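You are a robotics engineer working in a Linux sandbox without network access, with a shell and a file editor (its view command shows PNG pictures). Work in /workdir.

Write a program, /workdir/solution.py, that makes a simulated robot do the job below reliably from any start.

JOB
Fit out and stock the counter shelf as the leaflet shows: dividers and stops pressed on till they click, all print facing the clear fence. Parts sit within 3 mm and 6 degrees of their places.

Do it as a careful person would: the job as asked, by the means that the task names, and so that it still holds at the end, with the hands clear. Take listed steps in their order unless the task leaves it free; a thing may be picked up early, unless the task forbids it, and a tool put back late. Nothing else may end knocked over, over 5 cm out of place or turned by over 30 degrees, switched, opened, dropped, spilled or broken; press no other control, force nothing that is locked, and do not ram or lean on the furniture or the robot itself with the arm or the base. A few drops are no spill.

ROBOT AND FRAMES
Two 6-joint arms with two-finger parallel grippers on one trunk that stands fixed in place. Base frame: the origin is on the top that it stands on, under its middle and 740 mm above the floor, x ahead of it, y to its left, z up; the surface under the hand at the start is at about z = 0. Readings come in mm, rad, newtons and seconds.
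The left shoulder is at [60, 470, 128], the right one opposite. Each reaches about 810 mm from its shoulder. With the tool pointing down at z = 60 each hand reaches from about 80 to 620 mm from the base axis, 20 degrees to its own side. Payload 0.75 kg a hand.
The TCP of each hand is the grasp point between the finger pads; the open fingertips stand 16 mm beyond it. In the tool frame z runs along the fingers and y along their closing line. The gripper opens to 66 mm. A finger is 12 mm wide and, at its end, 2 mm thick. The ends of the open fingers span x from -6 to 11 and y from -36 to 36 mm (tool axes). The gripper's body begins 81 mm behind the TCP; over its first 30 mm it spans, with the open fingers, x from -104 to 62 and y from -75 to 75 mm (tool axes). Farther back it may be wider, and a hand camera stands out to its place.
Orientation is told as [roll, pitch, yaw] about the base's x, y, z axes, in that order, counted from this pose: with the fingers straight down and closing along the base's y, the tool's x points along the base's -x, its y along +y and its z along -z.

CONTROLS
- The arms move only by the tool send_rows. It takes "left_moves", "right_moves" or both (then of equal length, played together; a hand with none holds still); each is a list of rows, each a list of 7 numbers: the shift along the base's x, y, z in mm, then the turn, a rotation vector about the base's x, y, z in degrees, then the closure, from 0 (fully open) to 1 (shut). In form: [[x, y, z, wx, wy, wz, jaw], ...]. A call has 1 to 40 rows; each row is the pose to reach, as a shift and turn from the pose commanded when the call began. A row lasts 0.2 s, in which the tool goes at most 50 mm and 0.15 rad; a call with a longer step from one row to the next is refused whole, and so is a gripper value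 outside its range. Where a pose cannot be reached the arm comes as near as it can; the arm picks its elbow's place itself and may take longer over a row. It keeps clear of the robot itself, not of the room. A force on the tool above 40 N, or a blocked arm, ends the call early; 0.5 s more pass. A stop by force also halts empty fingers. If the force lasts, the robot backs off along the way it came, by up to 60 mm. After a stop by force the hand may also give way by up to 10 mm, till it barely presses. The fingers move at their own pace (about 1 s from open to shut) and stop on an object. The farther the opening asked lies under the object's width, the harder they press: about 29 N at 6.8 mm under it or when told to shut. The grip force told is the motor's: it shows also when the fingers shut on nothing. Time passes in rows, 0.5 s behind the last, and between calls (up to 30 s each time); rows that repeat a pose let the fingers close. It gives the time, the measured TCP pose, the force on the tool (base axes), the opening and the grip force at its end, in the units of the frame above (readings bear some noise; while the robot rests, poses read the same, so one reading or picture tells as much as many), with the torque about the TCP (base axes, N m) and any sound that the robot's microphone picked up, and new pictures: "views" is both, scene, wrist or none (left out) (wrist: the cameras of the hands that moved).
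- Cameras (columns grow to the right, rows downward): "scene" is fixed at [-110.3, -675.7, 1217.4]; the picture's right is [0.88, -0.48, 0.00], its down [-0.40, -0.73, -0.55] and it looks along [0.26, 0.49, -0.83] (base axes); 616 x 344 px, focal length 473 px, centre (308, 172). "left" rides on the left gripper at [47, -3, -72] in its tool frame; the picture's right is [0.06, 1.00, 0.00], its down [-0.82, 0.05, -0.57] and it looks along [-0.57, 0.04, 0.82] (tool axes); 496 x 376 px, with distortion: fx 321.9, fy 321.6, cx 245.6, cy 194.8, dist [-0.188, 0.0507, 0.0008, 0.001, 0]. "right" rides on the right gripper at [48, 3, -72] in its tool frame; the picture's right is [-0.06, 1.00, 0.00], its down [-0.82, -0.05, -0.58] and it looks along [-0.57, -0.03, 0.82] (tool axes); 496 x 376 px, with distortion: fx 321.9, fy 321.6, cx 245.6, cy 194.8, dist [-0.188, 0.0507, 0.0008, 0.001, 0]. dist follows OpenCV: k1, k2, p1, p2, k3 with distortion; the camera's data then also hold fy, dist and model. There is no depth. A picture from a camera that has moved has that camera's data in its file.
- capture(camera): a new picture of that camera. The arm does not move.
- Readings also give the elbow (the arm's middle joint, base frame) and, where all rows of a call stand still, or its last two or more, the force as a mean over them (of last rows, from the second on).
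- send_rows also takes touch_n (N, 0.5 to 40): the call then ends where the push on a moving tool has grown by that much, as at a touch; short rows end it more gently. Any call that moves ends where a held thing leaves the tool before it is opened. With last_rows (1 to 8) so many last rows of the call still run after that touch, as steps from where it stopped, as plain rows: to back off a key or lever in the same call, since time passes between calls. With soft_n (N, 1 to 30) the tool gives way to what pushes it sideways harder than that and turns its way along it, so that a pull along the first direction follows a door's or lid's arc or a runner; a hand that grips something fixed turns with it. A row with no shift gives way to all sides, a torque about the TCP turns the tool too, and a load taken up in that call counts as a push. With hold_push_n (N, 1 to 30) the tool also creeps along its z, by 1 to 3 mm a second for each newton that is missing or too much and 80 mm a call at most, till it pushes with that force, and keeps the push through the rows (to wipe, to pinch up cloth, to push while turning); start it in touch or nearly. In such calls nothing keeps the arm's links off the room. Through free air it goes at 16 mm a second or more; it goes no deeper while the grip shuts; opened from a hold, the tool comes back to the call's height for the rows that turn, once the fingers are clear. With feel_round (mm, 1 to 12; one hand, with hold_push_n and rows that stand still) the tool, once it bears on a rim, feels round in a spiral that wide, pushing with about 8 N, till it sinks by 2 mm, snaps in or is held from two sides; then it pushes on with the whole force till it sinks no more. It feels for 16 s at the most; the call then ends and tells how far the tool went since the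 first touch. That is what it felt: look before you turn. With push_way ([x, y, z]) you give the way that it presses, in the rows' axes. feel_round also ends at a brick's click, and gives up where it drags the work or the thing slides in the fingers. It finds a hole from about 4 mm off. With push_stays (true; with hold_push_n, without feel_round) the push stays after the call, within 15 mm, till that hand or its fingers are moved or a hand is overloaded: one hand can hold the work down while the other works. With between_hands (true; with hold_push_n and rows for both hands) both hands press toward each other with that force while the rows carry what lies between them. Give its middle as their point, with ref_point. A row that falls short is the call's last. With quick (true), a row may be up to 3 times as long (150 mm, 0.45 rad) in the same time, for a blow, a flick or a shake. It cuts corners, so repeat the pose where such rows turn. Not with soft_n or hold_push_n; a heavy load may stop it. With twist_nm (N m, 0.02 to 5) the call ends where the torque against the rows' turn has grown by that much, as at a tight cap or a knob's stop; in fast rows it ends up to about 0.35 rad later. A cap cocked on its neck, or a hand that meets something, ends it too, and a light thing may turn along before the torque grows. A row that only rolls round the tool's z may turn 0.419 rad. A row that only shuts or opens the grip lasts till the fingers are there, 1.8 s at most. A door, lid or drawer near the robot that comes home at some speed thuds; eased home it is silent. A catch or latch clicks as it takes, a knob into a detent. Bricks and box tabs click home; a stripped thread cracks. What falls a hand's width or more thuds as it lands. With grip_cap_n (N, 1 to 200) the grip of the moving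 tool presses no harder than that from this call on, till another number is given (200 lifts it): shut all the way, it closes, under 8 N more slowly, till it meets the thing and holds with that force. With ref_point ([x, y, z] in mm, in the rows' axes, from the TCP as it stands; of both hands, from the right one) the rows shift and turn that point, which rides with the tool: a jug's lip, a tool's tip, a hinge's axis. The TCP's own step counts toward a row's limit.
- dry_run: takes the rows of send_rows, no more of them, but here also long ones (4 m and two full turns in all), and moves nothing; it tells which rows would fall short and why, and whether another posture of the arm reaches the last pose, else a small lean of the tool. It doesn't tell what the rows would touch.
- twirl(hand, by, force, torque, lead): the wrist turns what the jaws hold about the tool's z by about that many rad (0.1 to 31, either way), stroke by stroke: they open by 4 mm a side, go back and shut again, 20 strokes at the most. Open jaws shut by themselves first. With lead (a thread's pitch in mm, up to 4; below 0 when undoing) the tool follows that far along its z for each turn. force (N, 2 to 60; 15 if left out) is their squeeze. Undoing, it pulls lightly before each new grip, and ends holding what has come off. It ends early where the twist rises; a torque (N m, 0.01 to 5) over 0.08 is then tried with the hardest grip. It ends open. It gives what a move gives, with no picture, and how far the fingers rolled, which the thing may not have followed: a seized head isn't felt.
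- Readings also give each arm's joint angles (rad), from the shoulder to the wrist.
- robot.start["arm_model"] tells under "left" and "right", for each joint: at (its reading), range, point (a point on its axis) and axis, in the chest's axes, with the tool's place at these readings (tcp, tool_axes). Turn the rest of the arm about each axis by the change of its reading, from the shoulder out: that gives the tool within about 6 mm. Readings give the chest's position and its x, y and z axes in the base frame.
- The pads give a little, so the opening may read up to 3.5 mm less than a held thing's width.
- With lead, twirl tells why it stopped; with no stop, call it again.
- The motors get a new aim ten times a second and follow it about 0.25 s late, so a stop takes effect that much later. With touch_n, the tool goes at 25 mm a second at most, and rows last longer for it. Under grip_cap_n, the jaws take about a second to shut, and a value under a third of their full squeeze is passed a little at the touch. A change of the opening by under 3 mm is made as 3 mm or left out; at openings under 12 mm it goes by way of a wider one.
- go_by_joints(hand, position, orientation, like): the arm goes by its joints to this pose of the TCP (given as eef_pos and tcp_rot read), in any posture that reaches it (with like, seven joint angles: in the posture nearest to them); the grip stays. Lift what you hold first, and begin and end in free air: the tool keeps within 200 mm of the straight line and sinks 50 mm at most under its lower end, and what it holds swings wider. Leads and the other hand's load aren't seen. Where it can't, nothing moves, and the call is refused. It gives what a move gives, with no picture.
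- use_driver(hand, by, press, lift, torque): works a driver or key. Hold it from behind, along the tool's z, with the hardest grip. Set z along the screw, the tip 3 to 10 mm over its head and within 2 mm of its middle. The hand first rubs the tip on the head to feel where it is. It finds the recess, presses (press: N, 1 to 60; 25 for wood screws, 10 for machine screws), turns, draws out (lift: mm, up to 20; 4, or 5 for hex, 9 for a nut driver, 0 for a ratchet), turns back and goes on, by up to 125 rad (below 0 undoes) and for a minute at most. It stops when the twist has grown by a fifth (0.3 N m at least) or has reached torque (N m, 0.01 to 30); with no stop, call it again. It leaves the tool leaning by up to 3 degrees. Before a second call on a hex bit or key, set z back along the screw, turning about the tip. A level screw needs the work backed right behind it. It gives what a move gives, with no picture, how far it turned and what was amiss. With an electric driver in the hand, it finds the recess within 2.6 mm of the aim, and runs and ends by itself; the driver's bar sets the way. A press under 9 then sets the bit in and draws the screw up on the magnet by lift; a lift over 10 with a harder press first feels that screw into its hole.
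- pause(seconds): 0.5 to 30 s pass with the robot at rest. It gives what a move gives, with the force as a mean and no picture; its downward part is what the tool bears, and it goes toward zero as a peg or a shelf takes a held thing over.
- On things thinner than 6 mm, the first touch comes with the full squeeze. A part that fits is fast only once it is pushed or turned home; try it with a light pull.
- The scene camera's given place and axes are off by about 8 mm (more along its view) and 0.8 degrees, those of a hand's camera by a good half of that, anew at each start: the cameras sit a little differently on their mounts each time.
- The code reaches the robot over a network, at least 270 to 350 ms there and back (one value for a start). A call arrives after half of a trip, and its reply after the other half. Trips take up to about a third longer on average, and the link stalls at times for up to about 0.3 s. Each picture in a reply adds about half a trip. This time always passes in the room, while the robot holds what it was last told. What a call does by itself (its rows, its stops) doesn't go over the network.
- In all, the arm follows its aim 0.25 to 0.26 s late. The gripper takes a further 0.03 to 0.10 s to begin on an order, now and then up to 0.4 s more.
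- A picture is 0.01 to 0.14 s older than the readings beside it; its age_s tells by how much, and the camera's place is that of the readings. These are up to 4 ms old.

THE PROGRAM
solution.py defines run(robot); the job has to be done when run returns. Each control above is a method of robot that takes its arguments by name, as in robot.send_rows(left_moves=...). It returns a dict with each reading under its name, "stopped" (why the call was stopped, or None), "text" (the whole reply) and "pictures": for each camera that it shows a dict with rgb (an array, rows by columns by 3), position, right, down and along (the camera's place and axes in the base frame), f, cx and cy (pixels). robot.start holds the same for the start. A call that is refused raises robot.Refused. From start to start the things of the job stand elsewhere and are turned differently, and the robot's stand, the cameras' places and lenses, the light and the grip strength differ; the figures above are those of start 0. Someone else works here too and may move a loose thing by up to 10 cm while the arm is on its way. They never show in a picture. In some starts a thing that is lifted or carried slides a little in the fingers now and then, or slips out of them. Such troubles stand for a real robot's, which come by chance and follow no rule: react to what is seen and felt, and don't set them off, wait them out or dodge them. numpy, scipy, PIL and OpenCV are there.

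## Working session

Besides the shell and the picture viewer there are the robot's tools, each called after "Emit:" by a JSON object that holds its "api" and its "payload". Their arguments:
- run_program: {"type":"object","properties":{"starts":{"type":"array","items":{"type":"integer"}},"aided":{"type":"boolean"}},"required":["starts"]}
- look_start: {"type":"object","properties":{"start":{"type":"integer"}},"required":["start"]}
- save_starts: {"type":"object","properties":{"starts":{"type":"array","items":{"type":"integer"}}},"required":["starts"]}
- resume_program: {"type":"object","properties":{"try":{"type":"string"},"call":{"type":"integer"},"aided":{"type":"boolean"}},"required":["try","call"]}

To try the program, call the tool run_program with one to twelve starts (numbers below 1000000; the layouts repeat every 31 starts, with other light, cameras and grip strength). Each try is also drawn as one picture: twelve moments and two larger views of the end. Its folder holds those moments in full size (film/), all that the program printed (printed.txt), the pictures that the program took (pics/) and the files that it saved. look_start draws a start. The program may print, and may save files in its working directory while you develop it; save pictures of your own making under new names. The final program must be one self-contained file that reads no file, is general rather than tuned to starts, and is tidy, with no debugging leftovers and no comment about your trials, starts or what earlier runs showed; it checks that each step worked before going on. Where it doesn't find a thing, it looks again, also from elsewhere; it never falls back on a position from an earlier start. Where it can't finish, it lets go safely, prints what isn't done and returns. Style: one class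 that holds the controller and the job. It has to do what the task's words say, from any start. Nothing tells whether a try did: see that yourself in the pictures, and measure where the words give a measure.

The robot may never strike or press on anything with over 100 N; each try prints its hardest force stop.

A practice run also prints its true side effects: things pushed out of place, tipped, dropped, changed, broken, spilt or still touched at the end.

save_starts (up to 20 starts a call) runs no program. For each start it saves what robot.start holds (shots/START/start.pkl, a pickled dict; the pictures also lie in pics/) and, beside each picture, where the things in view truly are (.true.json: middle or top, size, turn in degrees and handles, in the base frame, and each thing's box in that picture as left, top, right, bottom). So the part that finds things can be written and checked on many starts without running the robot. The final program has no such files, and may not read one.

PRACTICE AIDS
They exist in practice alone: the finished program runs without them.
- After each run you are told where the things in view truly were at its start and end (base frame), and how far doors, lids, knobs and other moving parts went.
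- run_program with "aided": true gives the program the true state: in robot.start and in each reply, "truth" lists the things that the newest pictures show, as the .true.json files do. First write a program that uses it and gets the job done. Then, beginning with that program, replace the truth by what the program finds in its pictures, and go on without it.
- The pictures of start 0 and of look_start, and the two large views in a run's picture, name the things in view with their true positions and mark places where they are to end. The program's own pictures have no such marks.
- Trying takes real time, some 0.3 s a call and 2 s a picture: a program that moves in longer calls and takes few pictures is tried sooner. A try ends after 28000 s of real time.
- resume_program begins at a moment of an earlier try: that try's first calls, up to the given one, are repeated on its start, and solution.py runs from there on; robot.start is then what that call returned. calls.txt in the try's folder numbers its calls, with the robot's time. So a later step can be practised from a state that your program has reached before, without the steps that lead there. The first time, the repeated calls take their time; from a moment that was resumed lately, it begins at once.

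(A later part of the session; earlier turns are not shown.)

```bash
cd /workdir; cat src/d_plan.py
```

```text
# ---------------------------------------------------------------- grasps

# Where each part belongs, in the shelf's frame and in the leaflet's order.
PLACES = {
    'stop': [shift(x, STUD_Y, DECK) for x in STUDS],
    'divider': [shift(x, RAIL_Y, DECK) @ about('z', 90) for x in RAILS],
    'fence': [shift(0, FENCE_Y, DECK)],
    **{kind: [shift(x, PACK_Y, DECK)] for kind, x in zip(PACK_SIZES, STUDS)},
    'header': [shift(0, HEADER_Y, DECK)],
}
RACKED = {'fence': shift(0, -HOLDER_SLOTS, HOLDER_FLOOR), 'header': shift(0, HOLDER_SLOTS, HOLDER_FLOOR)}
STEPS = [('stop',), ('divider',), ('fence',), tuple(PACK_SIZES), ('header',)]

# The grip (N) for the packs: two hands together must not crush one.
GRIPS = {'green': 25, 'blue': 15, 'red': 25}

# For a part that stands: the fingertips' height on it and their places along it, the tool's greatest lean,
# the play on each side as they come down, and the heights over its seat at which it arrives and enters its place.
HOLDS = {
    'stop': Record(height=22, along=(0,), lean=30, play=9, hover=40, entry=8),
    'divider': Record(height=35, along=(0, 38), lean=45, play=9, hover=40, entry=8),
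    'fence': Record(height=23.5, along=(0, 30, 55, 65, 75, 85, 95, 105), lean=40, play=6, hover=65, entry=10),
    'header': Record(height=112, along=(0, 20, 40, 60), lean=35, play=10, hover=45, entry=20),
    'green': Record(height=47, along=(0, 12, 25), lean=60, play=10.5, hover=70, entry=11),
    'blue': Record(height=68, along=(0, 8), lean=60, play=10.5, hover=70, entry=11),
    'red': Record(height=54, along=(0, 10, 18), lean=60, play=10.5, hover=70, entry=11),
}
RISE = 40.0
RELEASE = 10.0
DETOUR = 8.0
HARD = 24.0
DOUBT = 5.0
PATIENCE = 12
SHELF_LEEWAY = 45.0
SPARE_TRAVEL = np.array([.008, .05, .03, .05, .04, .1])


def make_grasp(tips, lean, width, play, cost, rest=np.eye(4)):
    """A grasp on a part in this rest. The fingertips lie at the pose tips over the table and close along its y."""
    tips = inverse(rest) @ tips
    return Record(pose=tips @ about('y', lean) @ DOWN @ shift(*-TIP), tips=tips[:3, 3], width=width, rest=rest,
                  opening=min(width + 2 * play, FULL_OPENING), cost=cost + (lean / 15) ** 2, square=True)


def by_cost(options):
    return sorted(options, key=lambda option: option.cost)


def standing_grasps(kind):
    hold, (a, b, _) = HOLDS[kind], SHAPES[kind].high
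    places, leans = {side * x for x in hold.along for side in (1, -1)}, range(-hold.lean, hold.lean + 1, 5)
    ways = [(yaw, 2 * b if kind in PACK_SIZES else 3.5) for yaw in (0, 180)]
    grasps = [make_grasp(about('z', yaw) @ shift(x, 0, hold.height), lean, width, hold.play, (3 * x / a) ** 2)
              for (yaw, width), x, lean in itertools.product(ways, places, leans)]
    return by_cost(grasp for grasp in grasps if clearance(grasp.pose @ GRIPPER_BODY, SHAPES[kind].solids) > 8)


def pinches(rest, points, yaw, width, heights, slants=(0,), most=40):
    """Grasps with the fingertips low at these points of a thing in this rest, which close across the yaw."""
    return by_cost(make_grasp(shift(*apply(rest, point)[:2], height + 5.5 * np.sin(np.radians(abs(lean))))
                              @ about('z', yaw) @ about('x', slant) @ way, lean, width, 9,
                              ((slant - slants[0]) / 5) ** 2 + height - heights[0] + abs(point[0]) / 40, rest)
                   for point, height, slant, way, lean
                   in itertools.product(points, heights, slants, EITHER_WAY, range(-most, most + 1, 5)))


def fallen_grasps(kind):
    """For each way in which a part can lie and yet be taken up: its grasps."""
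    if kind not in PACK_SIZES:
        rest = lying(kind)
        return {'stop': [pinches(rest, [(0, 0, 7)], 90, 32, (3.5, 8), (0, 5, -5, 10, -10))],
                'divider': [pinches(rest, [(x, 4, 5.4) for x in (0, 32, -32)], 0, 10.8, (9.5,), (7, 0), 30)],
                'fence': [pinches(rest, [(x, 0, 17) for x in (0, 40, -40, 80, -80)], 0, 34, (.5,), most=20)],
                'header': []}[kind]
    (a, b, c), middle = PACK_SIZES[kind], [SHAPES[kind].middle]
    ways = [('y', 90, 0, b, a), ('y', -90, 0, b, a), ('x', 180, 0, b, c), ('x', 90, 90, a, b), ('x', -90, 90, a, b)]
    return [pinches(lying(kind, axis, degrees), middle, yaw, width, (top - 24, top - 16), (0, 8, -8))
            for axis, degrees, yaw, width, top in ways if width < FULL_OPENING - 10]


STANDING_GRASPS = {kind: standing_grasps(kind) for kind in HOLDS}
ALL_GRASPS = {kind: [STANDING_GRASPS[kind], *fallen_grasps(kind)] for kind in HOLDS}
ALL_GRASPS['shelf'] = [pinches(np.eye(4), [(x, RAIL_Y, 0) for x in RAILS], 90, 5.5, (DECK + 3,), most=25)]


def stands(T):
    return T[2, 2] > .7


def grasps_at(kind, T):
    """The grasps for a thing that stands or lies about like this."""
    return next((grasps for grasps in ALL_GRASPS[kind] if grasps[0].rest[2, :3] @ T[2, :3] > .7), [])


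def skewed_grasps(kind, T):
    """Grasps that are turned about the upright against the part's faces: good enough to move it."""
    grasps = []
    for grasp, skew in itertools.product(grasps_at(kind, T), (10, -10, 20, -20, 30, -30)):
        skewed = twisted(shift(*grasp.tips), np.r_[NOWHERE, T[2, :3] * np.radians(skew)], grasp.pose)
        opening = min(grasp.opening + abs(skew), FULL_OPENING)
        if clearance(skewed @ gripper_solids(opening), SHAPES[kind].solids) > 2:
            grasps.append(Record(**{**vars(grasp), 'pose': skewed, 'opening': opening, 'square': False,
                                    'cost': grasp.cost + (skew / 7) ** 2}))
    return by_cost(grasps)


def fit_to_insert(kind, grasp):
    """A part that has to click is pushed home only by a grasp over its middle."""
    return grasp.square and stands(grasp.rest) and (kind not in CLICKING or abs(grasp.tips[0]) < 10)


def held_grasp(grasp, in_hand):
    """The grasp as it has turned out, given the part's pose in the hand."""
    return Record(**{**vars(grasp), 'pose': inverse(in_hand), 'tips': apply(inverse(in_hand), TIP), 'cost': 0.0})


def drawn_up(T, height):
    """The tool's pose, raised as steeply as the faces between its fingers allow."""
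    return shift(*height * unit(UP - T[2, 1] * T[:3, 1])) @ T


def reaching_joints(arm, T, opening, solids, rise=RISE, room=2.5):
    """The joint angles at this pose if the tool can come straight down to it from that much higher, else None."""
    q = natural_joints(arm, T)
    if q is None or np.min([q - arm.limits[:, 0], arm.limits[:, 1] - q] - SPARE_TRAVEL) < 0:
        return None
    lifts, fingers = np.array([drawn_up(T, z) for z in (0, rise / 2, rise)])[:, None], finger_solids(opening)
    body = arm_room(arm, GRIPPER_BODY, q, solids)
    free = (body.gap > 2 * room and body.height > 15 and clearance(lifts @ GRIPPER_BODY, solids) > 2 * room
            and lowest(T @ fingers) > -2.5 and clearance(lifts @ fingers, solids) > room)
    return q if free and solve_joints(arm, drawn_up(T, rise), q) is not None else None


def cramped(arm, q):
    """Whether the gripper comes so near the robot's body that the robot may refuse the posture."""
    return q[2] > TIGHT_FOLD or clearance(forward(arm, q)[0] @ gripper_solids(FULL_OPENING), TRUNK) < 20


def strain(q):
    """The cost of working near the end of the shoulder's swing."""
    return max(0, (q[0] - WIDEST_SWING + .045) / .01) ** 2


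def pinched(in_hand, grasp):
    """The part's pose in the hand once the shut fingers have squared and centred it."""
    way = in_hand[:3, :3] @ np.round(grasp.pose[:3, 1])
    tips = apply(in_hand, grasp.tips)
    return rigid(shift(tips[0], 0, tips[2]) @ pose(turn(np.cross(way, (0, 1, 0)))) @ shift(*-tips) @ in_hand)


def can_share(giver, taker):
    """Whether both grippers find room on the part."""
    if clearance(giver.grasp.pose @ GRIPPER_BODY, taker.grasp.pose @ GRIPPER_BODY) < 20:
        return False
    coming = [taker.grasp.pose @ shift(z=-back) @ gripper_solids(taker.grasp.opening) for back in (0, RISE)]
    return clearance(coming, giver.grasp.pose @ gripper_solids(giver.grasp.width + RELEASE)) > 5


def meeting_poses(kind, giver, taker, solids):
    """Poses in the air at which a part can pass from one hold (hand and grasp) to the other."""
    holds = (giver, taker)
    tips = (giver.grasp.tips + taker.grasp.tips) / 2
    wrists = [apply(hold.grasp.pose, (0, 0, -200)) - tips for hold in holds]
    across = unit(wrists[0] - wrists[1]) * SIDE[giver.hand.name]
    ahead = unit(np.cross(across, wrists[0] + wrists[1]))
    upright = inverse(pose(np.c_[ahead, across, np.cross(ahead, across)], tips))
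    for (x, y, z), yaw, pitch in MEETINGS:
        T = shift(x, y, z) @ about('z', yaw) @ about('y', pitch) @ upright
        if lowest(solids_of(kind, T)) < FLOOR + 12 or clearance(solids_of(kind, T), solids) < 40:
            continue
        postures = [natural_joints(hold.hand.arm, T @ hold.grasp.pose) for hold in holds]
        if all(q is not None and abs(q[3]) < 1.35
               and np.min([q - hold.hand.arm.limits[:, 0], hold.hand.arm.limits[:, 1] - q]) > .1
               and solve_joints(hold.hand.arm, T @ hold.grasp.pose @ shift(z=-2 * RISE), q) is not None
               and (room := arm_room(hold.hand.arm, gripper_solids(hold.grasp.opening), q, solids)).gap > 40
               and room.height > FLOOR for hold, q in zip(holds, postures)):
            yield T


MEETINGS = [((x, y, z), yaw, pitch) for z in (140, 190, 240, 290) for yaw in (0, 25, -25) for pitch in (0, -20)
            for x in (300, 370, 230) for y in (0, 60, -60)]


# ---------------------------------------------------------------- where to look from

SURVEY = [(240, -30, 0), (450, -8, 0), (450, 22, 0), (240, 25, 0), (320, -15, -150), (330, 40, -70), (450, 48, 0),
          (460, 66, -70), (460, 72, 0), (430, 72, 85), (320, 50, 150), (240, 72, 35), (260, 62, 0)]
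SECOND_SURVEY = [(340, -40, 50), (440, 5, 60), (340, 10, 0), (440, 35, -50), (440, 40, 130), (340, 55, 20),
                 (450, 70, 150), (340, 72, -110), (220, 45, 100), (220, 0, -90)]
SHELF_VIEWS = [(0, 42, 400), (35, 55, 330), (70, 65, 300), (130, 75, 290), (0, 70, 290), (-30, 50, 330),
               (-70, 60, 320), (-130, 75, 290)]
OUTLOOKS = list(itertools.product(range(0, 360, 20), ((70, 240), (50, 230), (32, 230), (60, 320), (40, 310), (25, 320),
                                                      (50, 420), (32, 420))))
ROUGH_VIEW = np.array([12, 12, 10, .045, .045, .05])
TRUE_VIEW = np.array([2.5, 2.5, 2.5, .008, .008, .008])
IN_HAND = np.array([4, .4, 4, .012, .08, .012])
IN_OTHER_HAND = np.array([5, 5, 5, .05, .05, .05])
PANEL_IN_HAND = np.array([10, .6, 5, .02, .12, .012])
PANEL_EDGE_ON = np.array([1, 5, 1, .05, .01, .05])
ON_TABLE = np.array([7, 7, 2, .01, .01, .08])
ON_SHELF = np.array([2.5, 2.5, 1.5, .01, .01, .04])
NEAR_GUESS = np.array([3, 3, 3, .03, .03, .03])
LEAST_SCORE = .4
FINE = np.array([.5, .5, 1.5, .012, .012, .006])
FAIR = np.array([1.5, 1.5, 1.5, .03, .03, .025])
FREE = (50, 50, 50, .3, .3, .3)
WIDE = (24, 12, 6, 3, 2)


def spread_at(kind, T):
    """How far a thing at this pose may be from it: one that isn't flat on the table may also slant otherwise."""
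    flat = max(abs(rest[2, :3] @ T[2, :3]) for rest in RESTS[kind]) > .9993 and lowest(solids_of(kind, T)) < 6
    return ON_TABLE if flat else ASKEW


def spun(kind, T, axis, degrees):
    """A box's pose after a turn about one of its own axes, with its bottom as high as before."""
    after = T @ shift(*SHAPES[kind].middle) @ about(axis, degrees) @ shift(*-SHAPES[kind].middle)
    return shift(z=lowest(solids_of(kind, T)) - lowest(solids_of(kind, after))) @ after


def nearest_alike(kind, T, before):
    """Of the poses at which a thing looks as at T, the one that can be grasped and is turned least from before."""
    poses = [T, *[spun(kind, T, axis, 180) for axis in 'xyz' if kind in (*PACK_SIZES, *PANELS)]]
    return max(poses, key=lambda each: np.trace(each[:3, :3].T @ before[:3, :3])
               + 5 * (kind in PLACES and bool(grasps_at(kind, each))))


def look_alikes(kind, T):
    """The poses, a quarter turn from T, at which a pack has nearly the same outline."""
    sizes = PACK_SIZES.get(kind, ())
    return [spun(kind, T, axis, 90) for k, axis in enumerate('xyz') if sizes and abs(sizes[k - 1] - sizes[k - 2]) < 8]


def tipped(kind, seat, end, inset):
    """A panel's seat, tipped so that the corner at this end (1 or -1; 0 for none) is lowest and inset in its slot."""
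    half = SHAPES[kind].high[0]
    return seat @ shift(end * (half - inset)) @ pose(turn((0, 4 * end / half, 0))) @ shift(-end * half)


def make_way(thing, cost=np.inf, first=None, last=None, spot=None):
    """How a thing is moved: from the first hold to the last, which may be the other hand's, or to a spot."""
    return Record(thing=thing, cost=cost, first=first, last=last, spot=spot)


def cheapest(options):
    return min(options, key=lambda option: option.cost, default=make_way(None))


def make_thing(kind, base=None, T=np.eye(4)):
    """A thing whose pose is given on its base: a hand, another thing, or None for the table."""
    return Record(kind=kind, base=base, pose=T, lost=base is None, print_known=kind not in PRINTED, home=False,
                  trail=[], searches=0)
```

```bash
cd /workdir; cat src/e_control.py
```

```text
# ---------------------------------------------------------------- the controller and the job

class ShelfFitter:
    def __init__(self, robot):
        self.robot, self.hands, self.clicked, self.popped, self.unslid = robot, [], False, False, []
        for name in HANDS:
            model = make_arm(robot.start['arm_model'][name], np.array(robot.start['chest position']))
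            self.hands.append(Record(name=name, model=model, arm=model, errors=np.zeros(12), jaw=0.0,
                                     lead=np.zeros(6), held=None, grasp=None))
        self.read(robot.start)
        for hand in self.hands:
            hand.aim, hand.sight = hand.q.copy(), make_view(robot.start['pictures'][hand.name])
            hand.camera = inverse(self.pose_of(hand)) @ hand.sight.pose
        self.body = TRUNK + [solid(shift(*hand.model.points[1][:2]), (-a, -a, 0), (a, a, top))
                             for hand in self.hands for a, top in ((72, 12), (48, 165))]
        self.fixtures, self.views = self.body + UNSEEN_TABLE, []
        self.permitted, self.attempt, self.setbacks = {}, None, []
        self.shelf, self.holder = make_thing('shelf'), make_thing('holder')
        self.things = [self.shelf, self.holder,
                       *[make_thing(kind, self.holder, T) for kind, T in RACKED.items()],
                       *[make_thing(kind) for kind in (*PACK_SIZES, *CLICKING) for _ in PLACES[kind]]]

    # ------------------------------------------------------------ where things are

    def other(self, hand):
        return self.hands[hand is self.hands[0]]

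    def pose_of(self, item):
        """The pose of a hand's tool or of a thing."""
        if item is None:
            return np.eye(4)
        return forward(item.arm, item.q)[0] if hasattr(item, 'arm') else self.pose_of(item.base) @ item.pose

    def put(self, thing, T, base):
        thing.base, thing.pose = base, rigid(inverse(self.pose_of(base)) @ T)

    def lose(self, thing):
        self.put(thing, self.pose_of(thing), None)
        thing.lost, thing.home, thing.searches, thing.trail = True, False, 0, [thing.pose, *thing.trail[:1]]

    def shape_of(self, thing):
        """The thing's shape with all that it carries."""
        shape = SHAPES[thing.kind]
        for part in self.things:
            if part.base is thing:
                shape = joined(shape, SHAPES[part.kind], part.pose)
        return shape

    def solids(self, *but):
        """The fixtures and all things whose place is known, but for these and what they carry."""
        unknown = [*but, *[thing for thing in self.things if thing.lost]]
        return self.fixtures + [box for thing in self.things
                                if not any(item is thing or item is thing.base for item in unknown)
                                for box in solids_of(thing.kind, self.pose_of(thing))]

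    def solids_of_arm(self, hand):
        return arm_solids(hand.arm, hand.q, hand.opening)

    def floor(self):
        """The height that a travelling hand keeps: above all things whose place is unknown."""
        return max([FLOOR] + [self.shape_of(thing).high[2] + 12 for thing in self.things if thing.lost])

    # ------------------------------------------------------------ moving

    def read(self, reply):
        self.reply = reply
        self.clicked |= 'snap' in str(reply.get('heard'))
        self.popped |= 'pop' in str(reply.get('heard'))
        for hand in self.hands:
            R = Rotation.from_euler('xyz', reply[f'{hand.name}_tcp_rot']).as_matrix()
            q = np.array(reply[f'{hand.name}_joint angles'])[JOINTS]
            T, J, _ = forward(hand.model, q)
            error = difference(pose(R, reply[f'{hand.name}_eef_pos']) @ DOWN, T) * POSE_WEIGHTS
            J = J * POSE_WEIGHTS[:, None]
            hand.q = q + np.linalg.solve(J.T @ J + 25 * np.eye(6), J.T @ error)
            hand.opening = reply[f'{hand.name}_opening']
            hand.force = np.array(reply[f'{hand.name}_contact_force'])

    def send(self, hand, aims, **options):
        """Commands these joint angles in turn. False if the arm was stopped."""
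        aims = [np.r_[min(aim[0], WIDEST_SWING + .003), aim[1:]] for aim in aims]
        aims = [q for a, b in zip([hand.aim, *aims], aims) for q in spaced(hand.model, [a, b], 46)]
        for first in range(0, len(aims), 40):
            rows = rows_to(hand.model, hand.aim, aims[first:first + 40], hand.jaw)
            self.read(self.robot.send_rows(**{f'{hand.name}_moves': rows}, **options))
            hand.aim = aims[first + len(rows) - 1]
            if self.reply['stopped'] or ('out of reach' in self.reply['text'] and np.abs(hand.aim - hand.q).max() > .1):
                hand.aim = hand.q.copy()
                return False
        return True

    def permits(self, hand, q):
        """Whether the robot lets the arm take this posture, with a little to spare."""
        waypoints, key = [hand.q, raised(hand.arm, q, 60, -30), raised(hand.arm, q, -3, 3)], (hand.name, *q.round(2))
        if any(waypoint is None for waypoint in waypoints):
            return False
        if key not in self.permitted:
            rows = rows_to(hand.model, hand.aim, spaced(hand.model, waypoints, 90), hand.jaw)
            self.permitted[key] = f'{len(rows)} (row' not in self.robot.dry_run(**{f'{hand.name}_moves': rows})['text']
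        return self.permitted[key]

    def follow(self, hand, waypoints, pace=40.0, **options):
        """Leads the joints along the waypoints, pace mm a row, with each aim ahead by the joint's dead band."""
        start, lead, aims = hand.q, hand.lead, []
        hand.aim, path = start + lead, spaced(hand.model, [start, *waypoints], pace)
        for before, q in zip([start, *path], path):
            lead = np.clip(lead + 8 * (q - before), -DEAD_BAND, DEAD_BAND)
            aims.append(q + lead)
        done = self.send(hand, aims + aims[-1:], **options)
        slack = np.clip(hand.aim - hand.q, -.8 * DEAD_BAND, .8 * DEAD_BAND)
        stuck = (np.abs(hand.q - start) < .002) & (np.abs(path - start).max() < .3)
        hand.lead = np.where(stuck, slack, lead) if done else np.zeros(6)
        return done

    def glide(self, hand, goal, pace=12.0, **options):
        """Takes the tool to the goal in a straight line."""
        line = straight_line(hand.arm, hand.q, goal)
        return line is not None and self.follow(hand, line, pace, **options)

    def settle(self, hand, goal, point=TIP, within=FINE):
        """Trims the joints till the point, given in the tool's frame, lies at its goal. The wrist does most."""
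        for _ in range(8):
            error = difference(goal @ shift(*point), self.pose_of(hand) @ shift(*point)) / within
            if np.abs(error).max() < 1:
                return True
            J = jacobian_at(hand.arm, hand.q, point) / np.array(within)[:, None]
            step = np.linalg.solve(J.T @ J + np.diag(1 / TRIM ** 2), J.T @ error)
            against = (step * hand.lead < 0) & (np.abs(step) < .35 * DEAD_BAND)
            step = np.linalg.solve(J.T @ J + np.diag(1 / TRIM ** 2 + 1e9 * against), J.T @ error)
            if not self.follow(hand, [hand.q + step], 12) or norm(hand.force) > 14:
                return False
        return False

    def relax(self, hand):
        """Ends the push of a hand that bears on something."""
        self.send(hand, [hand.q + hand.lead])

    def set_opening(self, hand, opening, **options):
        if abs(hand.jaw - (1 - opening / FULL_OPENING)) > .005:
            hand.jaw = float(1 - opening / FULL_OPENING)
            self.send(hand, [hand.aim] * 2, **options)

    def travel(self, hand, goal):
        """Takes the hand round all obstacles to the goal, a pose or joint angles."""
        q = goal if goal.ndim == 1 else natural_joints(hand.arm, goal)
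        solids = self.solids(hand) + self.solids_of_arm(self.other(hand))
        route = None if q is None else find_route(hand.arm, hand_solids(hand), hand.q, q, solids, self.floor())
        return route is not None and self.follow(hand, route)

    def park(self, hand):
        T = tool_pose((330, SIDE[hand.name] * 520, 330), 0)
        return norm(self.pose_of(hand)[:3, 3] - T[:3, 3]) < 40 or self.travel(hand, T)

    # ------------------------------------------------------------ looking

    def capture(self, hand):
        view = make_view(self.robot.capture(camera=hand.name)['pictures'][hand.name])
        view.hand, view.q, view.others = hand, hand.q.copy(), self.solids_of_arm(self.other(hand))
        view.pose = self.pose_of(hand) @ hand.camera
        view.covered = finger_cover(view, self.pose_of(hand), hand.opening)
        return view

    def find_fingers(self, hand):
        """Measures where the open fingers stand before the hand's camera."""
        view, T = self.capture(hand), self.pose_of(hand)
        hand.sight.covered, view.covered = view.covered, np.zeros_like(view.covered)
        fit = best_fit([view], finger_edges(hand.opening), T, T, (6, 6, 8, .006, .006, .006), 12, WIDE)
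        if fit.score > .7:
            hand.camera = inverse(fit.pose) @ T @ hand.camera
            hand.arm = corrected_arm(hand, hand.errors)
        return fit.score > .7

    def look_from(self, hand, poses):
        """A view from the first of these tool poses that the hand gets to, or None."""
        for T in poses:
            if self.travel(hand, T):
                return self.capture(hand)
        return None

    def look_at(self, target, worth):
        """A view of the target by an empty hand, from where a picture would have the greatest worth; or None."""
        options = []
        for hand in self.hands:
            if hand.held is None:
                busy = self.solids_of_arm(self.other(hand)) if self.other(hand).held else []
                solids, gripper = np.array(self.solids() + busy), gripper_solids(FULL_OPENING)
                for azimuth, (elevation, distance) in OUTLOOKS:
                    q = natural_joints(hand.arm, looking_pose(hand, target, distance, azimuth, elevation))
                    room = None if q is None else arm_room(hand.arm, gripper, q, solids)
                    if room and room.gap > 35 and room.height > self.floor() - 10:
                        view = Record(**{**vars(hand.sight), 'pose': room.pose @ hand.camera, 'others': busy})
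                        options.append((worth(view), hand, q))
        for value, hand, q in sorted(options, key=lambda option: -option[0])[:8]:
            if self.other(hand).held is None:
                self.park(self.other(hand))
            if value > 0 and self.travel(hand, q):
                self.set_opening(hand, FULL_OPENING)
                return self.capture(hand)
        return None

    def refit(self, views, thing, spread, tries=8):
        """Corrects the thing's pose by the views. False if they don't show it near there."""
        T, shape = self.pose_of(thing), self.shape_of(thing)
        held = any(thing.base is hand for hand in self.hands)
        frame = self.pose_of(thing.base) @ shift(*TIP) if held else shift(*apply(T, SHAPES[thing.kind].middle))
        guesses = [T] if thing.print_known else [T, *look_alikes(thing.kind, T)]
        fit = max((best_fit(views, shape, guess, frame, spread, tries, WIDE, self.solids(thing)) for guess in guesses),
                  key=lambda fit: fit.score)
        seen = fit.score > LEAST_SCORE and fit.count > 15
        if seen:
            self.put(thing, fit.pose, thing.base)
        return seen

    def register(self, view, thing):
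        """Corrects the view's pose by a thing. False if it doesn't show the thing."""
        T = self.pose_of(thing)
        fit = best_fit([view], self.shape_of(thing), T, view.pose, 1.5 * TRUE_VIEW, 6, WIDE, self.solids(thing))
        seen = fit.score > LEAST_SCORE and fit.count > (100 if thing is self.shelf else 40)
        if seen:
            view.pose = T @ inverse(fit.pose) @ view.pose
        return seen

    def sweep(self, hand, stations):
        """Views of the table from stations given as radius and azimuth about the shoulder, and the hand's roll."""
        views, side = [], SIDE[hand.name]
        for radius, azimuth, roll in stations:
            place = apply(on_table(*hand.model.points[1][:2], -side * azimuth), (radius, 0, 305))
            views.append(self.look_from(hand, [tool_pose(place, -side * (azimuth + roll))]))
        self.park(hand)
        return [view for view in views if view]

    # ------------------------------------------------------------ taking stock

    def survey(self):
        """Calibrates the hands and looks over the table."""
        for hand in self.hands:
            self.park(hand)
        for hand in self.hands:
            for yaw in (0, -60, 60):
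                if self.travel(hand, tool_pose((300, SIDE[hand.name] * 400, 320), yaw * SIDE[hand.name])):
                    if self.find_fingers(hand):
                        break
            views = self.sweep(hand, SURVEY)
            hand.table = table_tint(views)
            self.views += views
        if not self.calibrate():
            self.survey_again()
            require(self.calibrate(), 'the shelf was not found')
        self.fixtures = self.body + find_leaflets(self.views)
        self.find_lost(self.views)
        if any(thing.lost for thing in self.things):
            self.survey_again()
            self.find_lost(self.views)

    def survey_again(self):
        for hand in self.hands:
            self.park(self.other(hand))
            self.views += self.sweep(hand, SECOND_SURVEY)

    def calibrate(self):
        """Finds the shelf and, from how the cameras see it, the errors of both arms."""
        shape, trials = SHAPES['shelf'], []
        for _, place in likely_places('shelf', self.views, 1):
            for view, way in itertools.product(best_views(self.views, shape, place, [], 3), EITHER_WAY):
                trials.append((best_fit([view], shape, place @ way, view.pose, ROUGH_VIEW, 10, WIDE).score, place @ way))
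        if not trials or max(score for score, _ in trials) < .55:
            return False
        shelf = max(trials, key=lambda trial: trial[0])[1]
        for hand in self.hands:
            middle = shelf[:3, 3] + UP * DECK
            x, y, _ = middle - hand.model.points[1]
            for azimuth, elevation, distance in SHELF_VIEWS:
                azimuth = np.degrees(np.arctan2(y, x)) - SIDE[hand.name] * azimuth
                view = self.look_from(hand, [looking_pose(hand, middle, distance + more, azimuth, elevation - more / 8)
                                             for more in (0, 60, 130, 200)])
                self.views += [view] if view else []
            self.park(hand)
        sightings = {}
        for count, tries, spread in ((3, 12, ROUGH_VIEW), (6, 5, ROUGH_VIEW / 3), (14, 1, ROUGH_VIEW / 6)):
            for hand in self.hands:
                for view in best_views([v for v in self.views if v.hand is hand], shape, shelf, [], count):
                    if id(view) not in sightings:
                        fit = best_fit([view], shape, shelf, view.pose, spread, tries, WIDE[2 * (tries == 1):])
                        fit = fit_shape([view], shape, fit.pose, fit.pose, FREE, (3, 2))
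                        if fit.score > .55 and fit.count > 300:
                            sightings[id(view)] = make_sighting(view, fit)
            if not sightings:
                return False
            errors, shelf, _ = fit_errors(self.hands, list(sightings.values()), shelf)
            for hand, own in zip(self.hands, errors):
                hand.errors, hand.arm = own, corrected_arm(hand, own)
            for view in self.views:
                view.pose = forward(view.hand.arm, view.q)[0] @ view.hand.camera
        self.shelf.pose, self.shelf.lost = shelf, False
        return all(sum(s.hand is hand for s in sightings.values()) >= 3 for hand in self.hands)

    def accept(self, thing, T):
        """Gives a lost thing this pose if a close look bears that out."""
        thing.pose, thing.lost, thing.print_known = T, False, thing.kind not in PRINTED
        thing.lost = not self.inspect(thing)
        return not thing.lost

    def find_lost(self, views):
        """Places the lost things where the views suggest them on the table."""
        for kind in SEARCHES:
            alike = [thing for thing in self.things if thing.kind == kind]
            lost = [thing for thing in alike if thing.lost]
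            for fit in search(kind, self.shape_of(lost[0]), views, 2 * len(alike) + 1, self.solids()) if lost else []:
                taken = kind in PLACES and clearance(solids_of(kind, fit.pose), self.solids()) < -4
                if lost and fit.score > .25 and not taken and self.accept(lost[-1], fit.pose):
                    lost.pop()

    def view_of(self, thing, earlier=()):
        """A close view of the thing, from elsewhere than the earlier ones; or None."""
        T, shape, blockers = self.pose_of(thing), self.shape_of(thing), self.solids(thing)
        return self.look_at(apply(T, shape.middle), lambda view: view_worth(view, shape, T, blockers) * apart(view, earlier))

    def inspect(self, thing):
        """Takes a close look at the thing. False if it isn't there."""
        view = self.view_of(thing)
        return view is not None and self.refit([view], thing, spread_at(thing.kind, self.pose_of(thing)))

    def views_round(self, spot):
        """Three views from above that together show most of what lies round the spot."""
        (cells, odds), views = cells_round(spot, 36), []
        cells, shown, solids = cells + 15 * UP, np.zeros(len(cells)), self.solids()

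        def showing(view):
            return in_sight(view, cells) & ~hidden(view.pose[:3, 3], cells, solids + view.others)

        def worth(view):
            steep = -view.pose[2, 2] / norm(view.pose[:3, 3] - spot) ** .5
            return showing(view) @ (odds * .6 ** shown) * apart(view, views) * steep

        while len(views) < 3 and (view := self.look_at(spot, worth)):
            self.shelf.lost or self.register(view, self.shelf)
            views.append(view)
            shown += showing(view)
        return views

    def search_again(self, thing):
        """Looks for a lost thing: round where it was last, then farther along and off its way, and all over the table."""
        thing.searches += 1
        if not thing.trail or thing.searches % 4 == 3:
            for hand in self.hands:
                self.park(hand)
            return self.find_lost([view for hand in self.hands if hand.held is None
                                   for view in self.sweep(hand, SURVEY + SECOND_SURVEY)])
        last, first = [apply(T, SHAPES[thing.kind].middle) * (1, 1, 0) for T in (thing.trail[0], thing.trail[-1])]
        back = min(1, 30 / (1 + norm(first - last))) if thing.searches == 1 else CHANCE.random()
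        spot = last + back * (first - last) + CHANCE.normal(size=3) * (40, 40, 0) * (thing.searches - 1) ** .5
        views = self.views_round(spot)
        known = [(SHAPES[other.kind], self.pose_of(other), self.solids(other)) for other in self.things
                 if not other.lost and not getattr(other.base, 'lost', False)]
        fits = hunt(thing.kind, self.shape_of(thing), views, spot, known, self.solids()) if views else []
        return any(fit.score > .5 and self.accept(thing, nearest_alike(thing.kind, fit.pose, thing.trail[0]))
                   for fit in fits[:2])

    def read_print(self, thing):
        """Looks at the thing's faces till it is sure of its front and its top, and turns its pose to suit."""
        kind, T, blockers, views = thing.kind, self.pose_of(thing), self.solids(thing), []

        def worth(view):
            way = view.pose[:3, 3] - apply(T, SHAPES[kind].middle)
            shown = len(face_points(view, kind, T, np.sign(way @ T[:3, 1]), blockers))
            return shown * abs(way @ T[:3, 1]) * apart(view, views) / norm(way) ** 1.5

        for least_front, least_upright in ((.4, .1), (.4, .1), (.3, .05), (.1, 0)):
            views.append(self.look_at(apply(T, SHAPES[kind].high * (0, 0, .6)), worth))
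            require(views[-1], f'the faces of the {kind} cannot be seen')
            self.expect(views[-1], thing)
            T = self.pose_of(thing)
            front = print_evidence(views, kind, T, blockers)
            upright = upright_evidence(views, kind, T, blockers) if kind in PACK_SIZES else 1
            if abs(front) > least_front and abs(upright) >= least_upright:
                self.put(thing, spun(kind, spun(kind, T, 'z', 180 * (front < 0)), 'y', 180 * (upright < -.05)), thing.base)
                thing.print_known = True
                return
        raise RuntimeError(f'the print on the {kind} cannot be made out')

    def expect(self, view, thing):
        """Corrects the pose of a thing that stands on the table, or of what it stands in; else that is lost."""
        whole = thing.base if thing.base is self.holder or thing.home else thing
        if not self.refit([view], whole, spread_at(whole.kind, self.pose_of(whole))):
            self.lose(whole)
        require(not whole.lost, f'the {whole.kind} is not where it was')
```

```bash
cd /workdir; sed -n 1,260p src/f_job.py
```

```text
    # ------------------------------------------------------------ planning

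    def doubt(self, hand, T):
        """The added cost of a tool pose near those at which something has gone wrong."""
        return DOUBT * sum(other is hand and norm(difference(T, at) * POSE_WEIGHTS) < 30 for other, at in self.setbacks)

    def holds(self, thing, poses, grasps, rise=RISE, hands=None, releasing=False):
        """The holds (hand, grasp, pose on the shelf) in which a hand can come down at these poses, easiest first."""
        solids, found, tight = np.array(self.solids(thing)), [], 0
        for grasp, hand, T in itertools.product(grasps, hands or self.hands, poses):
            q = reaching_joints(hand.arm, T @ grasp.pose, grasp.width + RELEASE if releasing else grasp.opening, solids, rise)
            if q is not None and (not cramped(hand.arm, q) or (tight < 16 and self.permits(hand, q))):
                found.append(Record(hand=hand, grasp=grasp, seat=inverse(self.shelf.pose) @ T,
                                    cost=grasp.cost + strain(q) + self.doubt(hand, T @ grasp.pose)))
                tight += cramped(hand.arm, q)
        return by_cost(found)

    def beginnings(self, thing, grasps=grasps_at):
        T = self.pose_of(thing)
        held = [Record(hand=hand, grasp=hand.grasp, cost=0.0) for hand in self.hands if hand.held is thing]
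        return held or self.holds(thing, [T], grasps(thing.kind, T))

    def endings(self, thing, seat):
        kind, rise = thing.kind, HOLDS[thing.kind].hover
        goals = [self.shelf.pose @ seat @ way for way in EITHER_WAY[:2 - (kind in PRINTED)]]
        found = [hold for hand in self.hands if hand.held is thing and fit_to_insert(kind, hand.grasp)
                 for hold in self.holds(thing, goals, [hand.grasp], rise, [hand], True)]
        grasps = [grasp for grasp in STANDING_GRASPS[kind] if fit_to_insert(kind, grasp)]
        return by_cost(found + self.holds(thing, goals, grasps, rise, None, True))

    def bare_spots(self, thing, rest, gap):
        """Poses on the bare table at which the thing can be in this rest, with this gap to all others."""
        cells = plan_cells((60, -540), (560, 330), 0, 6)
        bare = cv2.morphologyEx(np.uint8(bare_table(self.views, cells) > .55), cv2.MORPH_CLOSE, np.ones((3, 3)))
        room = 6 * cv2.distanceTransform(np.pad(bare, 1), cv2.DIST_L2, 3)[1:-1, 1:-1]
        spots = cells[::5, ::5][room[::5, ::5] > 12 + .6 * norm(SHAPES[thing.kind].high[:2])]
        solids = np.array(self.solids() if gap > 50 else self.solids(thing))
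        for spot in sorted(spots, key=lambda spot: norm(spot[:2] - (280, 0))):
            for degrees in range(0, 360, 30):
                T = on_table(*spot[:2], degrees) @ rest
                if clearance(solids_of(thing.kind, T), solids, gap + 1) > gap:
                    yield T

    def relay(self, thing, firsts, takers, cost, gap=18):
        """The way to a spot on the table where one of the takers (holds), if any are named, can take the thing up."""
        solids = np.array(self.solids(thing))

        def serves(hold, T, room):
            q = reaching_joints(hold.hand.arm, T @ hold.grasp.pose, hold.grasp.opening, solids, room=room)
            return q is not None and not (cramped(hold.hand.arm, q) or strain(q) or self.doubt(hold.hand, T @ hold.grasp.pose))

        if firsts and thing.kind not in PANELS:
            for T in itertools.islice(self.bare_spots(thing, firsts[0].grasp.rest, gap), 900):
                if not takers or any(serves(taker, T, 8) for taker in takers[:8]):
                    for first in firsts[:8]:
                        if serves(first, T, 6):
                            return make_way(thing, cost + first.cost, first, spot=T)
        return make_way(thing)

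    def meetings(self, thing, giver, taker):
        return (T for T in meeting_poses(thing.kind, giver, taker, np.array(self.solids(thing)))
                if not self.doubt(giver.hand, T @ giver.grasp.pose))

    def passing(self, thing, firsts, lasts, limit):
        """The cheapest way from one hand to the other that costs less than the limit."""
        pairs = [(first, last) for first, last in itertools.product(firsts, lasts)
                 if first.hand is not last.hand and DETOUR + first.cost + last.cost < limit]
        pairs.sort(key=lambda pair: pair[0].cost + pair[1].cost)
        for first, last in itertools.islice((pair for pair in pairs[:40000] if can_share(*pair)), 30):
            if next(self.meetings(thing, first, last), None) is not None:
                return make_way(thing, DETOUR + first.cost + last.cost, first, last)
        return make_way(thing)

    def best_way(self, thing, firsts, lasts):
        """The cheapest way from a first hold to a last: direct, by a spot on the table, or from hand to hand."""
        way = cheapest(make_way(thing, first.cost + last.cost, first, last)
                       for first, last in itertools.product(firsts, lasts)
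                       if first.hand is last.hand and first.grasp is last.grasp)
        if firsts and stands(firsts[0].grasp.rest) and DETOUR + firsts[0].cost + lasts[0].cost < way.cost:
            way = cheapest([way, self.relay(thing, firsts, lasts, DETOUR + lasts[0].cost)])
        return cheapest([way, self.passing(thing, [first for first in firsts if first.grasp.square], lasts, way.cost)])

    def detours(self, thing, firsts, lasts):
        """Ways that only prepare the next step: for the other hand to take the thing, or to make room round it."""
        T = self.pose_of(thing)
        if firsts:
            other = self.other(firsts[0].hand)
            takers = [Record(hand=other, grasp=grasp, cost=grasp.cost, seat=None)
                      for grasp in grasps_at(thing.kind, firsts[0].grasp.rest)]
            yield self.relay(thing, firsts, takers, HARD + lasts[0].cost)
            backs = [last for last in lasts if last.hand is not other][:60]
            way = self.passing(thing, firsts[:120], [t for t in takers if any(can_share(t, last) for last in backs)], np.inf)
            yield make_way(thing, way.cost + HARD + lasts[0].cost, way.first, way.last)
        if any(hand.held for hand in self.hands):
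            return
        for blocker in self.things:
            if blocker is not thing and blocker.kind in PLACES and blocker.base is None and not blocker.lost:
                if norm(blocker.pose[:2, 3] - T[:2, 3]) < 240:
                    blocker.lost = True
                    cost = self.best_way(thing, self.beginnings(thing), lasts).cost
                    blocker.lost = False
                    if cost < HARD:
                        yield self.relay(blocker, self.beginnings(blocker), [], 1.5 * DETOUR + cost, 75)
        if not firsts:
            yield self.relay(thing, self.beginnings(thing, skewed_grasps), lasts, HARD)

    def next_of(self, kind):
        """The parts of this kind that come next: one in a hand, else any that sit badly, else all loose ones."""
        loose = [thing for thing in self.things if thing.kind == kind and not thing.lost and not thing.home]
        held = [hand.held for hand in self.hands if hand.held]
        return held or [thing for thing in loose if lowest(solids_of(kind, self.pose_of(thing))) > DECK - 6] or loose

    def plan(self, kind):
        """The best next move for a part of this kind, beginning with the seat that is hardest to reach."""
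        things = self.next_of(kind)
        require(things, f'a {kind} was not found')
        require(not self.shelf.lost, 'the shelf was not found')
        if way := self.shelf_shift():
            return way
        if things[0].kind not in self.lacking():
            return self.way_aside(things[0])
        kind = things[0].kind
        if not things[0].print_known:
            self.read_print(things[0])
        choices = [lasts for seat in self.free_seats(kind) if (lasts := self.endings(things[0], seat))]
        require(choices, f'no hand reaches the place of the {kind}')
        lasts = min(choices, key=lambda lasts: (lasts[0].cost > DETOUR, len(lasts)))
        way, starts = make_way(None), sorted(((thing, self.beginnings(thing)) for thing in things), key=lambda s: -len(s[1]))
        for thing, firsts in starts:
            if way.cost > DETOUR + lasts[0].cost:
                way = cheapest([way, self.best_way(thing, firsts, lasts)])
        if way.cost > HARD + lasts[0].cost:
            way = cheapest([way, *self.detours(*starts[0], lasts)])
        if way.first is None and things[0].base is None:
            self.lose(things[CHANCE.integers(len(things))])
        require(way.first, f'there is no way to bring the {kind} to its place')
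        return way

    def way_aside(self, thing):
        """The way for a held thing to a free spot on the table."""
        way = cheapest(self.relay(thing, self.beginnings(thing), [], 1 / gap, gap) for gap in (75, 18))
        require(way.first, f'there is no room to set the {thing.kind} down')
        return way

    def seats_cost(self, shelf):
        """How hard the hardest of the free seats is to reach with the shelf at this pose."""
        solids = np.array([*self.fixtures, *shelf @ self.shape_of(self.shelf).solids])

        def cost_of(kind, seat):
            cost = 2 * HARD
            for grasp, hand in itertools.product(STANDING_GRASPS[kind], self.hands):
                if grasp.cost < cost and fit_to_insert(kind, grasp):
                    q = reaching_joints(hand.arm, shelf @ seat @ grasp.pose, grasp.width + RELEASE, solids, HOLDS[kind].hover)
                    cost = cost if q is None else min(cost, grasp.cost + strain(q))
            return cost

        return max(cost_of(kind, seat) for kind in PLACES for seat in self.free_seats(kind))

    def shelf_shift(self):
        """The way to slide the shelf a little, held by a rail, if one of its seats is out of reach."""
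        if any(hand.held for hand in self.hands) or any(thing.home for thing in self.things):
            return None
        cost, solids = self.seats_cost(self.shelf.pose), np.array(self.solids(self.shelf))
        spots = [[*self.unslid, self.shelf.pose][0] @ shift(*apply(about('z', degrees), (SHELF_LEEWAY, 0, 0)))
                 for degrees in (0, 20, -20, 180, 160, -160, 60, -60, 120, -120) if cost > HARD]
        way = cheapest(make_way(None, self.seats_cost(spot), spot=spot) for spot in spots
                       if clearance(spot @ self.shape_of(self.shelf).solids, solids) > 8)
        for hold in self.beginnings(self.shelf) if way.cost < HARD else ():
            if reaching_joints(hold.hand.arm, way.spot @ hold.grasp.pose, hold.grasp.opening, solids) is not None:
                return make_way(self.shelf, way.cost, hold, spot=way.spot)
        return None

    # ------------------------------------------------------------ handling

    def grips(self, hand):
        return max(1.0, hand.grasp.width - 6) < hand.opening < hand.grasp.width + (4 if hand.grasp.square else 14)

    def close_on(self, hand, thing, grasp):
        """Takes the open fingers to the thing, shuts them on it and tells its pose in the hand."""
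        goal = self.pose_of(thing) @ grasp.pose
        require(self.glide(hand, goal, 8), f'the way to the {thing.kind} is blocked')
        self.settle(hand, goal, within=FAIR)
        T, hand.grasp = self.pose_of(thing), grasp
        in_hand = inverse(self.pose_of(hand)) @ T
        self.set_opening(hand, 0, grip_cap_n=GRIPS.get(thing.kind, 200))
        self.send(hand, [hand.aim] * 2)
        if not self.grips(hand):
            self.set_opening(hand, grasp.opening)
            require(False, f'the fingers missed the {thing.kind}')
        return pinched(in_hand, grasp) if grasp.square else in_hand

    def carry(self, hand, thing, in_hand):
        hand.held, hand.grasp, thing.base, thing.pose = thing, held_grasp(hand.grasp, in_hand), hand, in_hand

    def let_go(self, hand, way):
        """Opens the fingers a little and draws them back by this shift."""
        hand.held = None
        self.relax(hand)
        self.set_opening(hand, hand.grasp.width + RELEASE if hand.grasp.square else hand.grasp.opening)
        self.glide(hand, shift(*way) @ self.pose_of(hand))

    def approach(self, hand, goal, height):
        """Begins an attempt at this tool pose: the other hand makes room, and this one comes to that height over it."""
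        self.attempt = hand, goal
        self.park(self.other(hand))
        require(self.travel(hand, drawn_up(goal, height)), f'the {hand.name} hand has not got through')

    def take_hold(self, hand, thing, grasp):
        """Comes over the thing, looks at it from there till two looks agree, and grasps it."""
        self.approach(hand, self.pose_of(thing) @ grasp.pose, RISE)
        self.set_opening(hand, grasp.opening)
        self.expect(self.capture(hand), thing)
        for _ in range(3):
            goal = self.pose_of(thing) @ grasp.pose
            require(self.glide(hand, drawn_up(goal, .7 * RISE)), f'the {thing.kind} is out of reach')
            self.settle(hand, drawn_up(goal, .7 * RISE), within=FAIR)
            self.expect(self.capture(hand), thing)
            if norm(apply(self.pose_of(thing) @ grasp.pose, TIP) - apply(goal, TIP)) < 4:
                return self.close_on(hand, thing, grasp)
        self.lose(thing)
        raise RuntimeError(f'the looks at the {thing.kind} disagree')

    def pick_up(self, hand, thing, grasp):
        thing.trail = [self.pose_of(thing)]
        self.carry(hand, thing, self.take_hold(hand, thing, grasp))
        require(self.glide(hand, shift(z=RISE) @ self.pose_of(hand), 8) and self.grips(hand),
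                f'the {thing.kind} was not lifted')

    def slide_shelf(self, hand, grasp, spot):
        """Draws the shelf toward the spot by a rail, harder till it moves, and bears some of its weight meanwhile."""
        self.take_hold(hand, self.shelf, grasp)
        self.unslid.append(self.shelf.pose)
        start, way, gone, force = self.pose_of(hand), (spot - self.shelf.pose)[:3, 3] * (1, 1, 0), 0.0, 10
        for _ in range(30):
            q = nearest_joints(hand.arm, shift(*gone * unit(way)) @ start, hand.q, np.inf)
            push = force * unit(way) + 7 * UP
            if not self.send(hand, [q + hand.lead + push @ jacobian_at(hand.arm, q, TIP)[:3] / 1000 / STIFFNESS] * 2):
                break
            last, gone = gone, (self.pose_of(hand) - start)[:3, 3] @ unit(way)
            force += .4 * (5 - (gone - last))
            if gone > norm(way) - 5 or force > 33:
                break
        self.shelf.pose = shift(*gone * unit(way)) @ self.shelf.pose
        self.let_go(hand, UP * RISE)
        self.expect(self.capture(hand), self.shelf)

    def look_at_load(self, hand, views):
        """Corrects the pose of what the hand holds by these views, the first of which is its own."""
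        thing = hand.held
        require(self.grips(hand), f'the {thing.kind} has left the fingers')
        for scale, tries in ((.25, 4), (1, 12), (3, 40))[len(views) - 1:]:
            if self.refit(views, thing, IN_HAND * (scale, 1, scale, 1, scale, 1), tries):
                break
        hand.grasp = held_grasp(hand.grasp, thing.pose)

    def hand_over(self, giver, hold):
        thing, taker, grasp = giver.held, hold.hand, hold.grasp
        meeting = next(self.meetings(thing, Record(hand=giver, grasp=giver.grasp), hold), None)
        require(meeting is not None, f'the hands cannot meet at the {thing.kind}')
```

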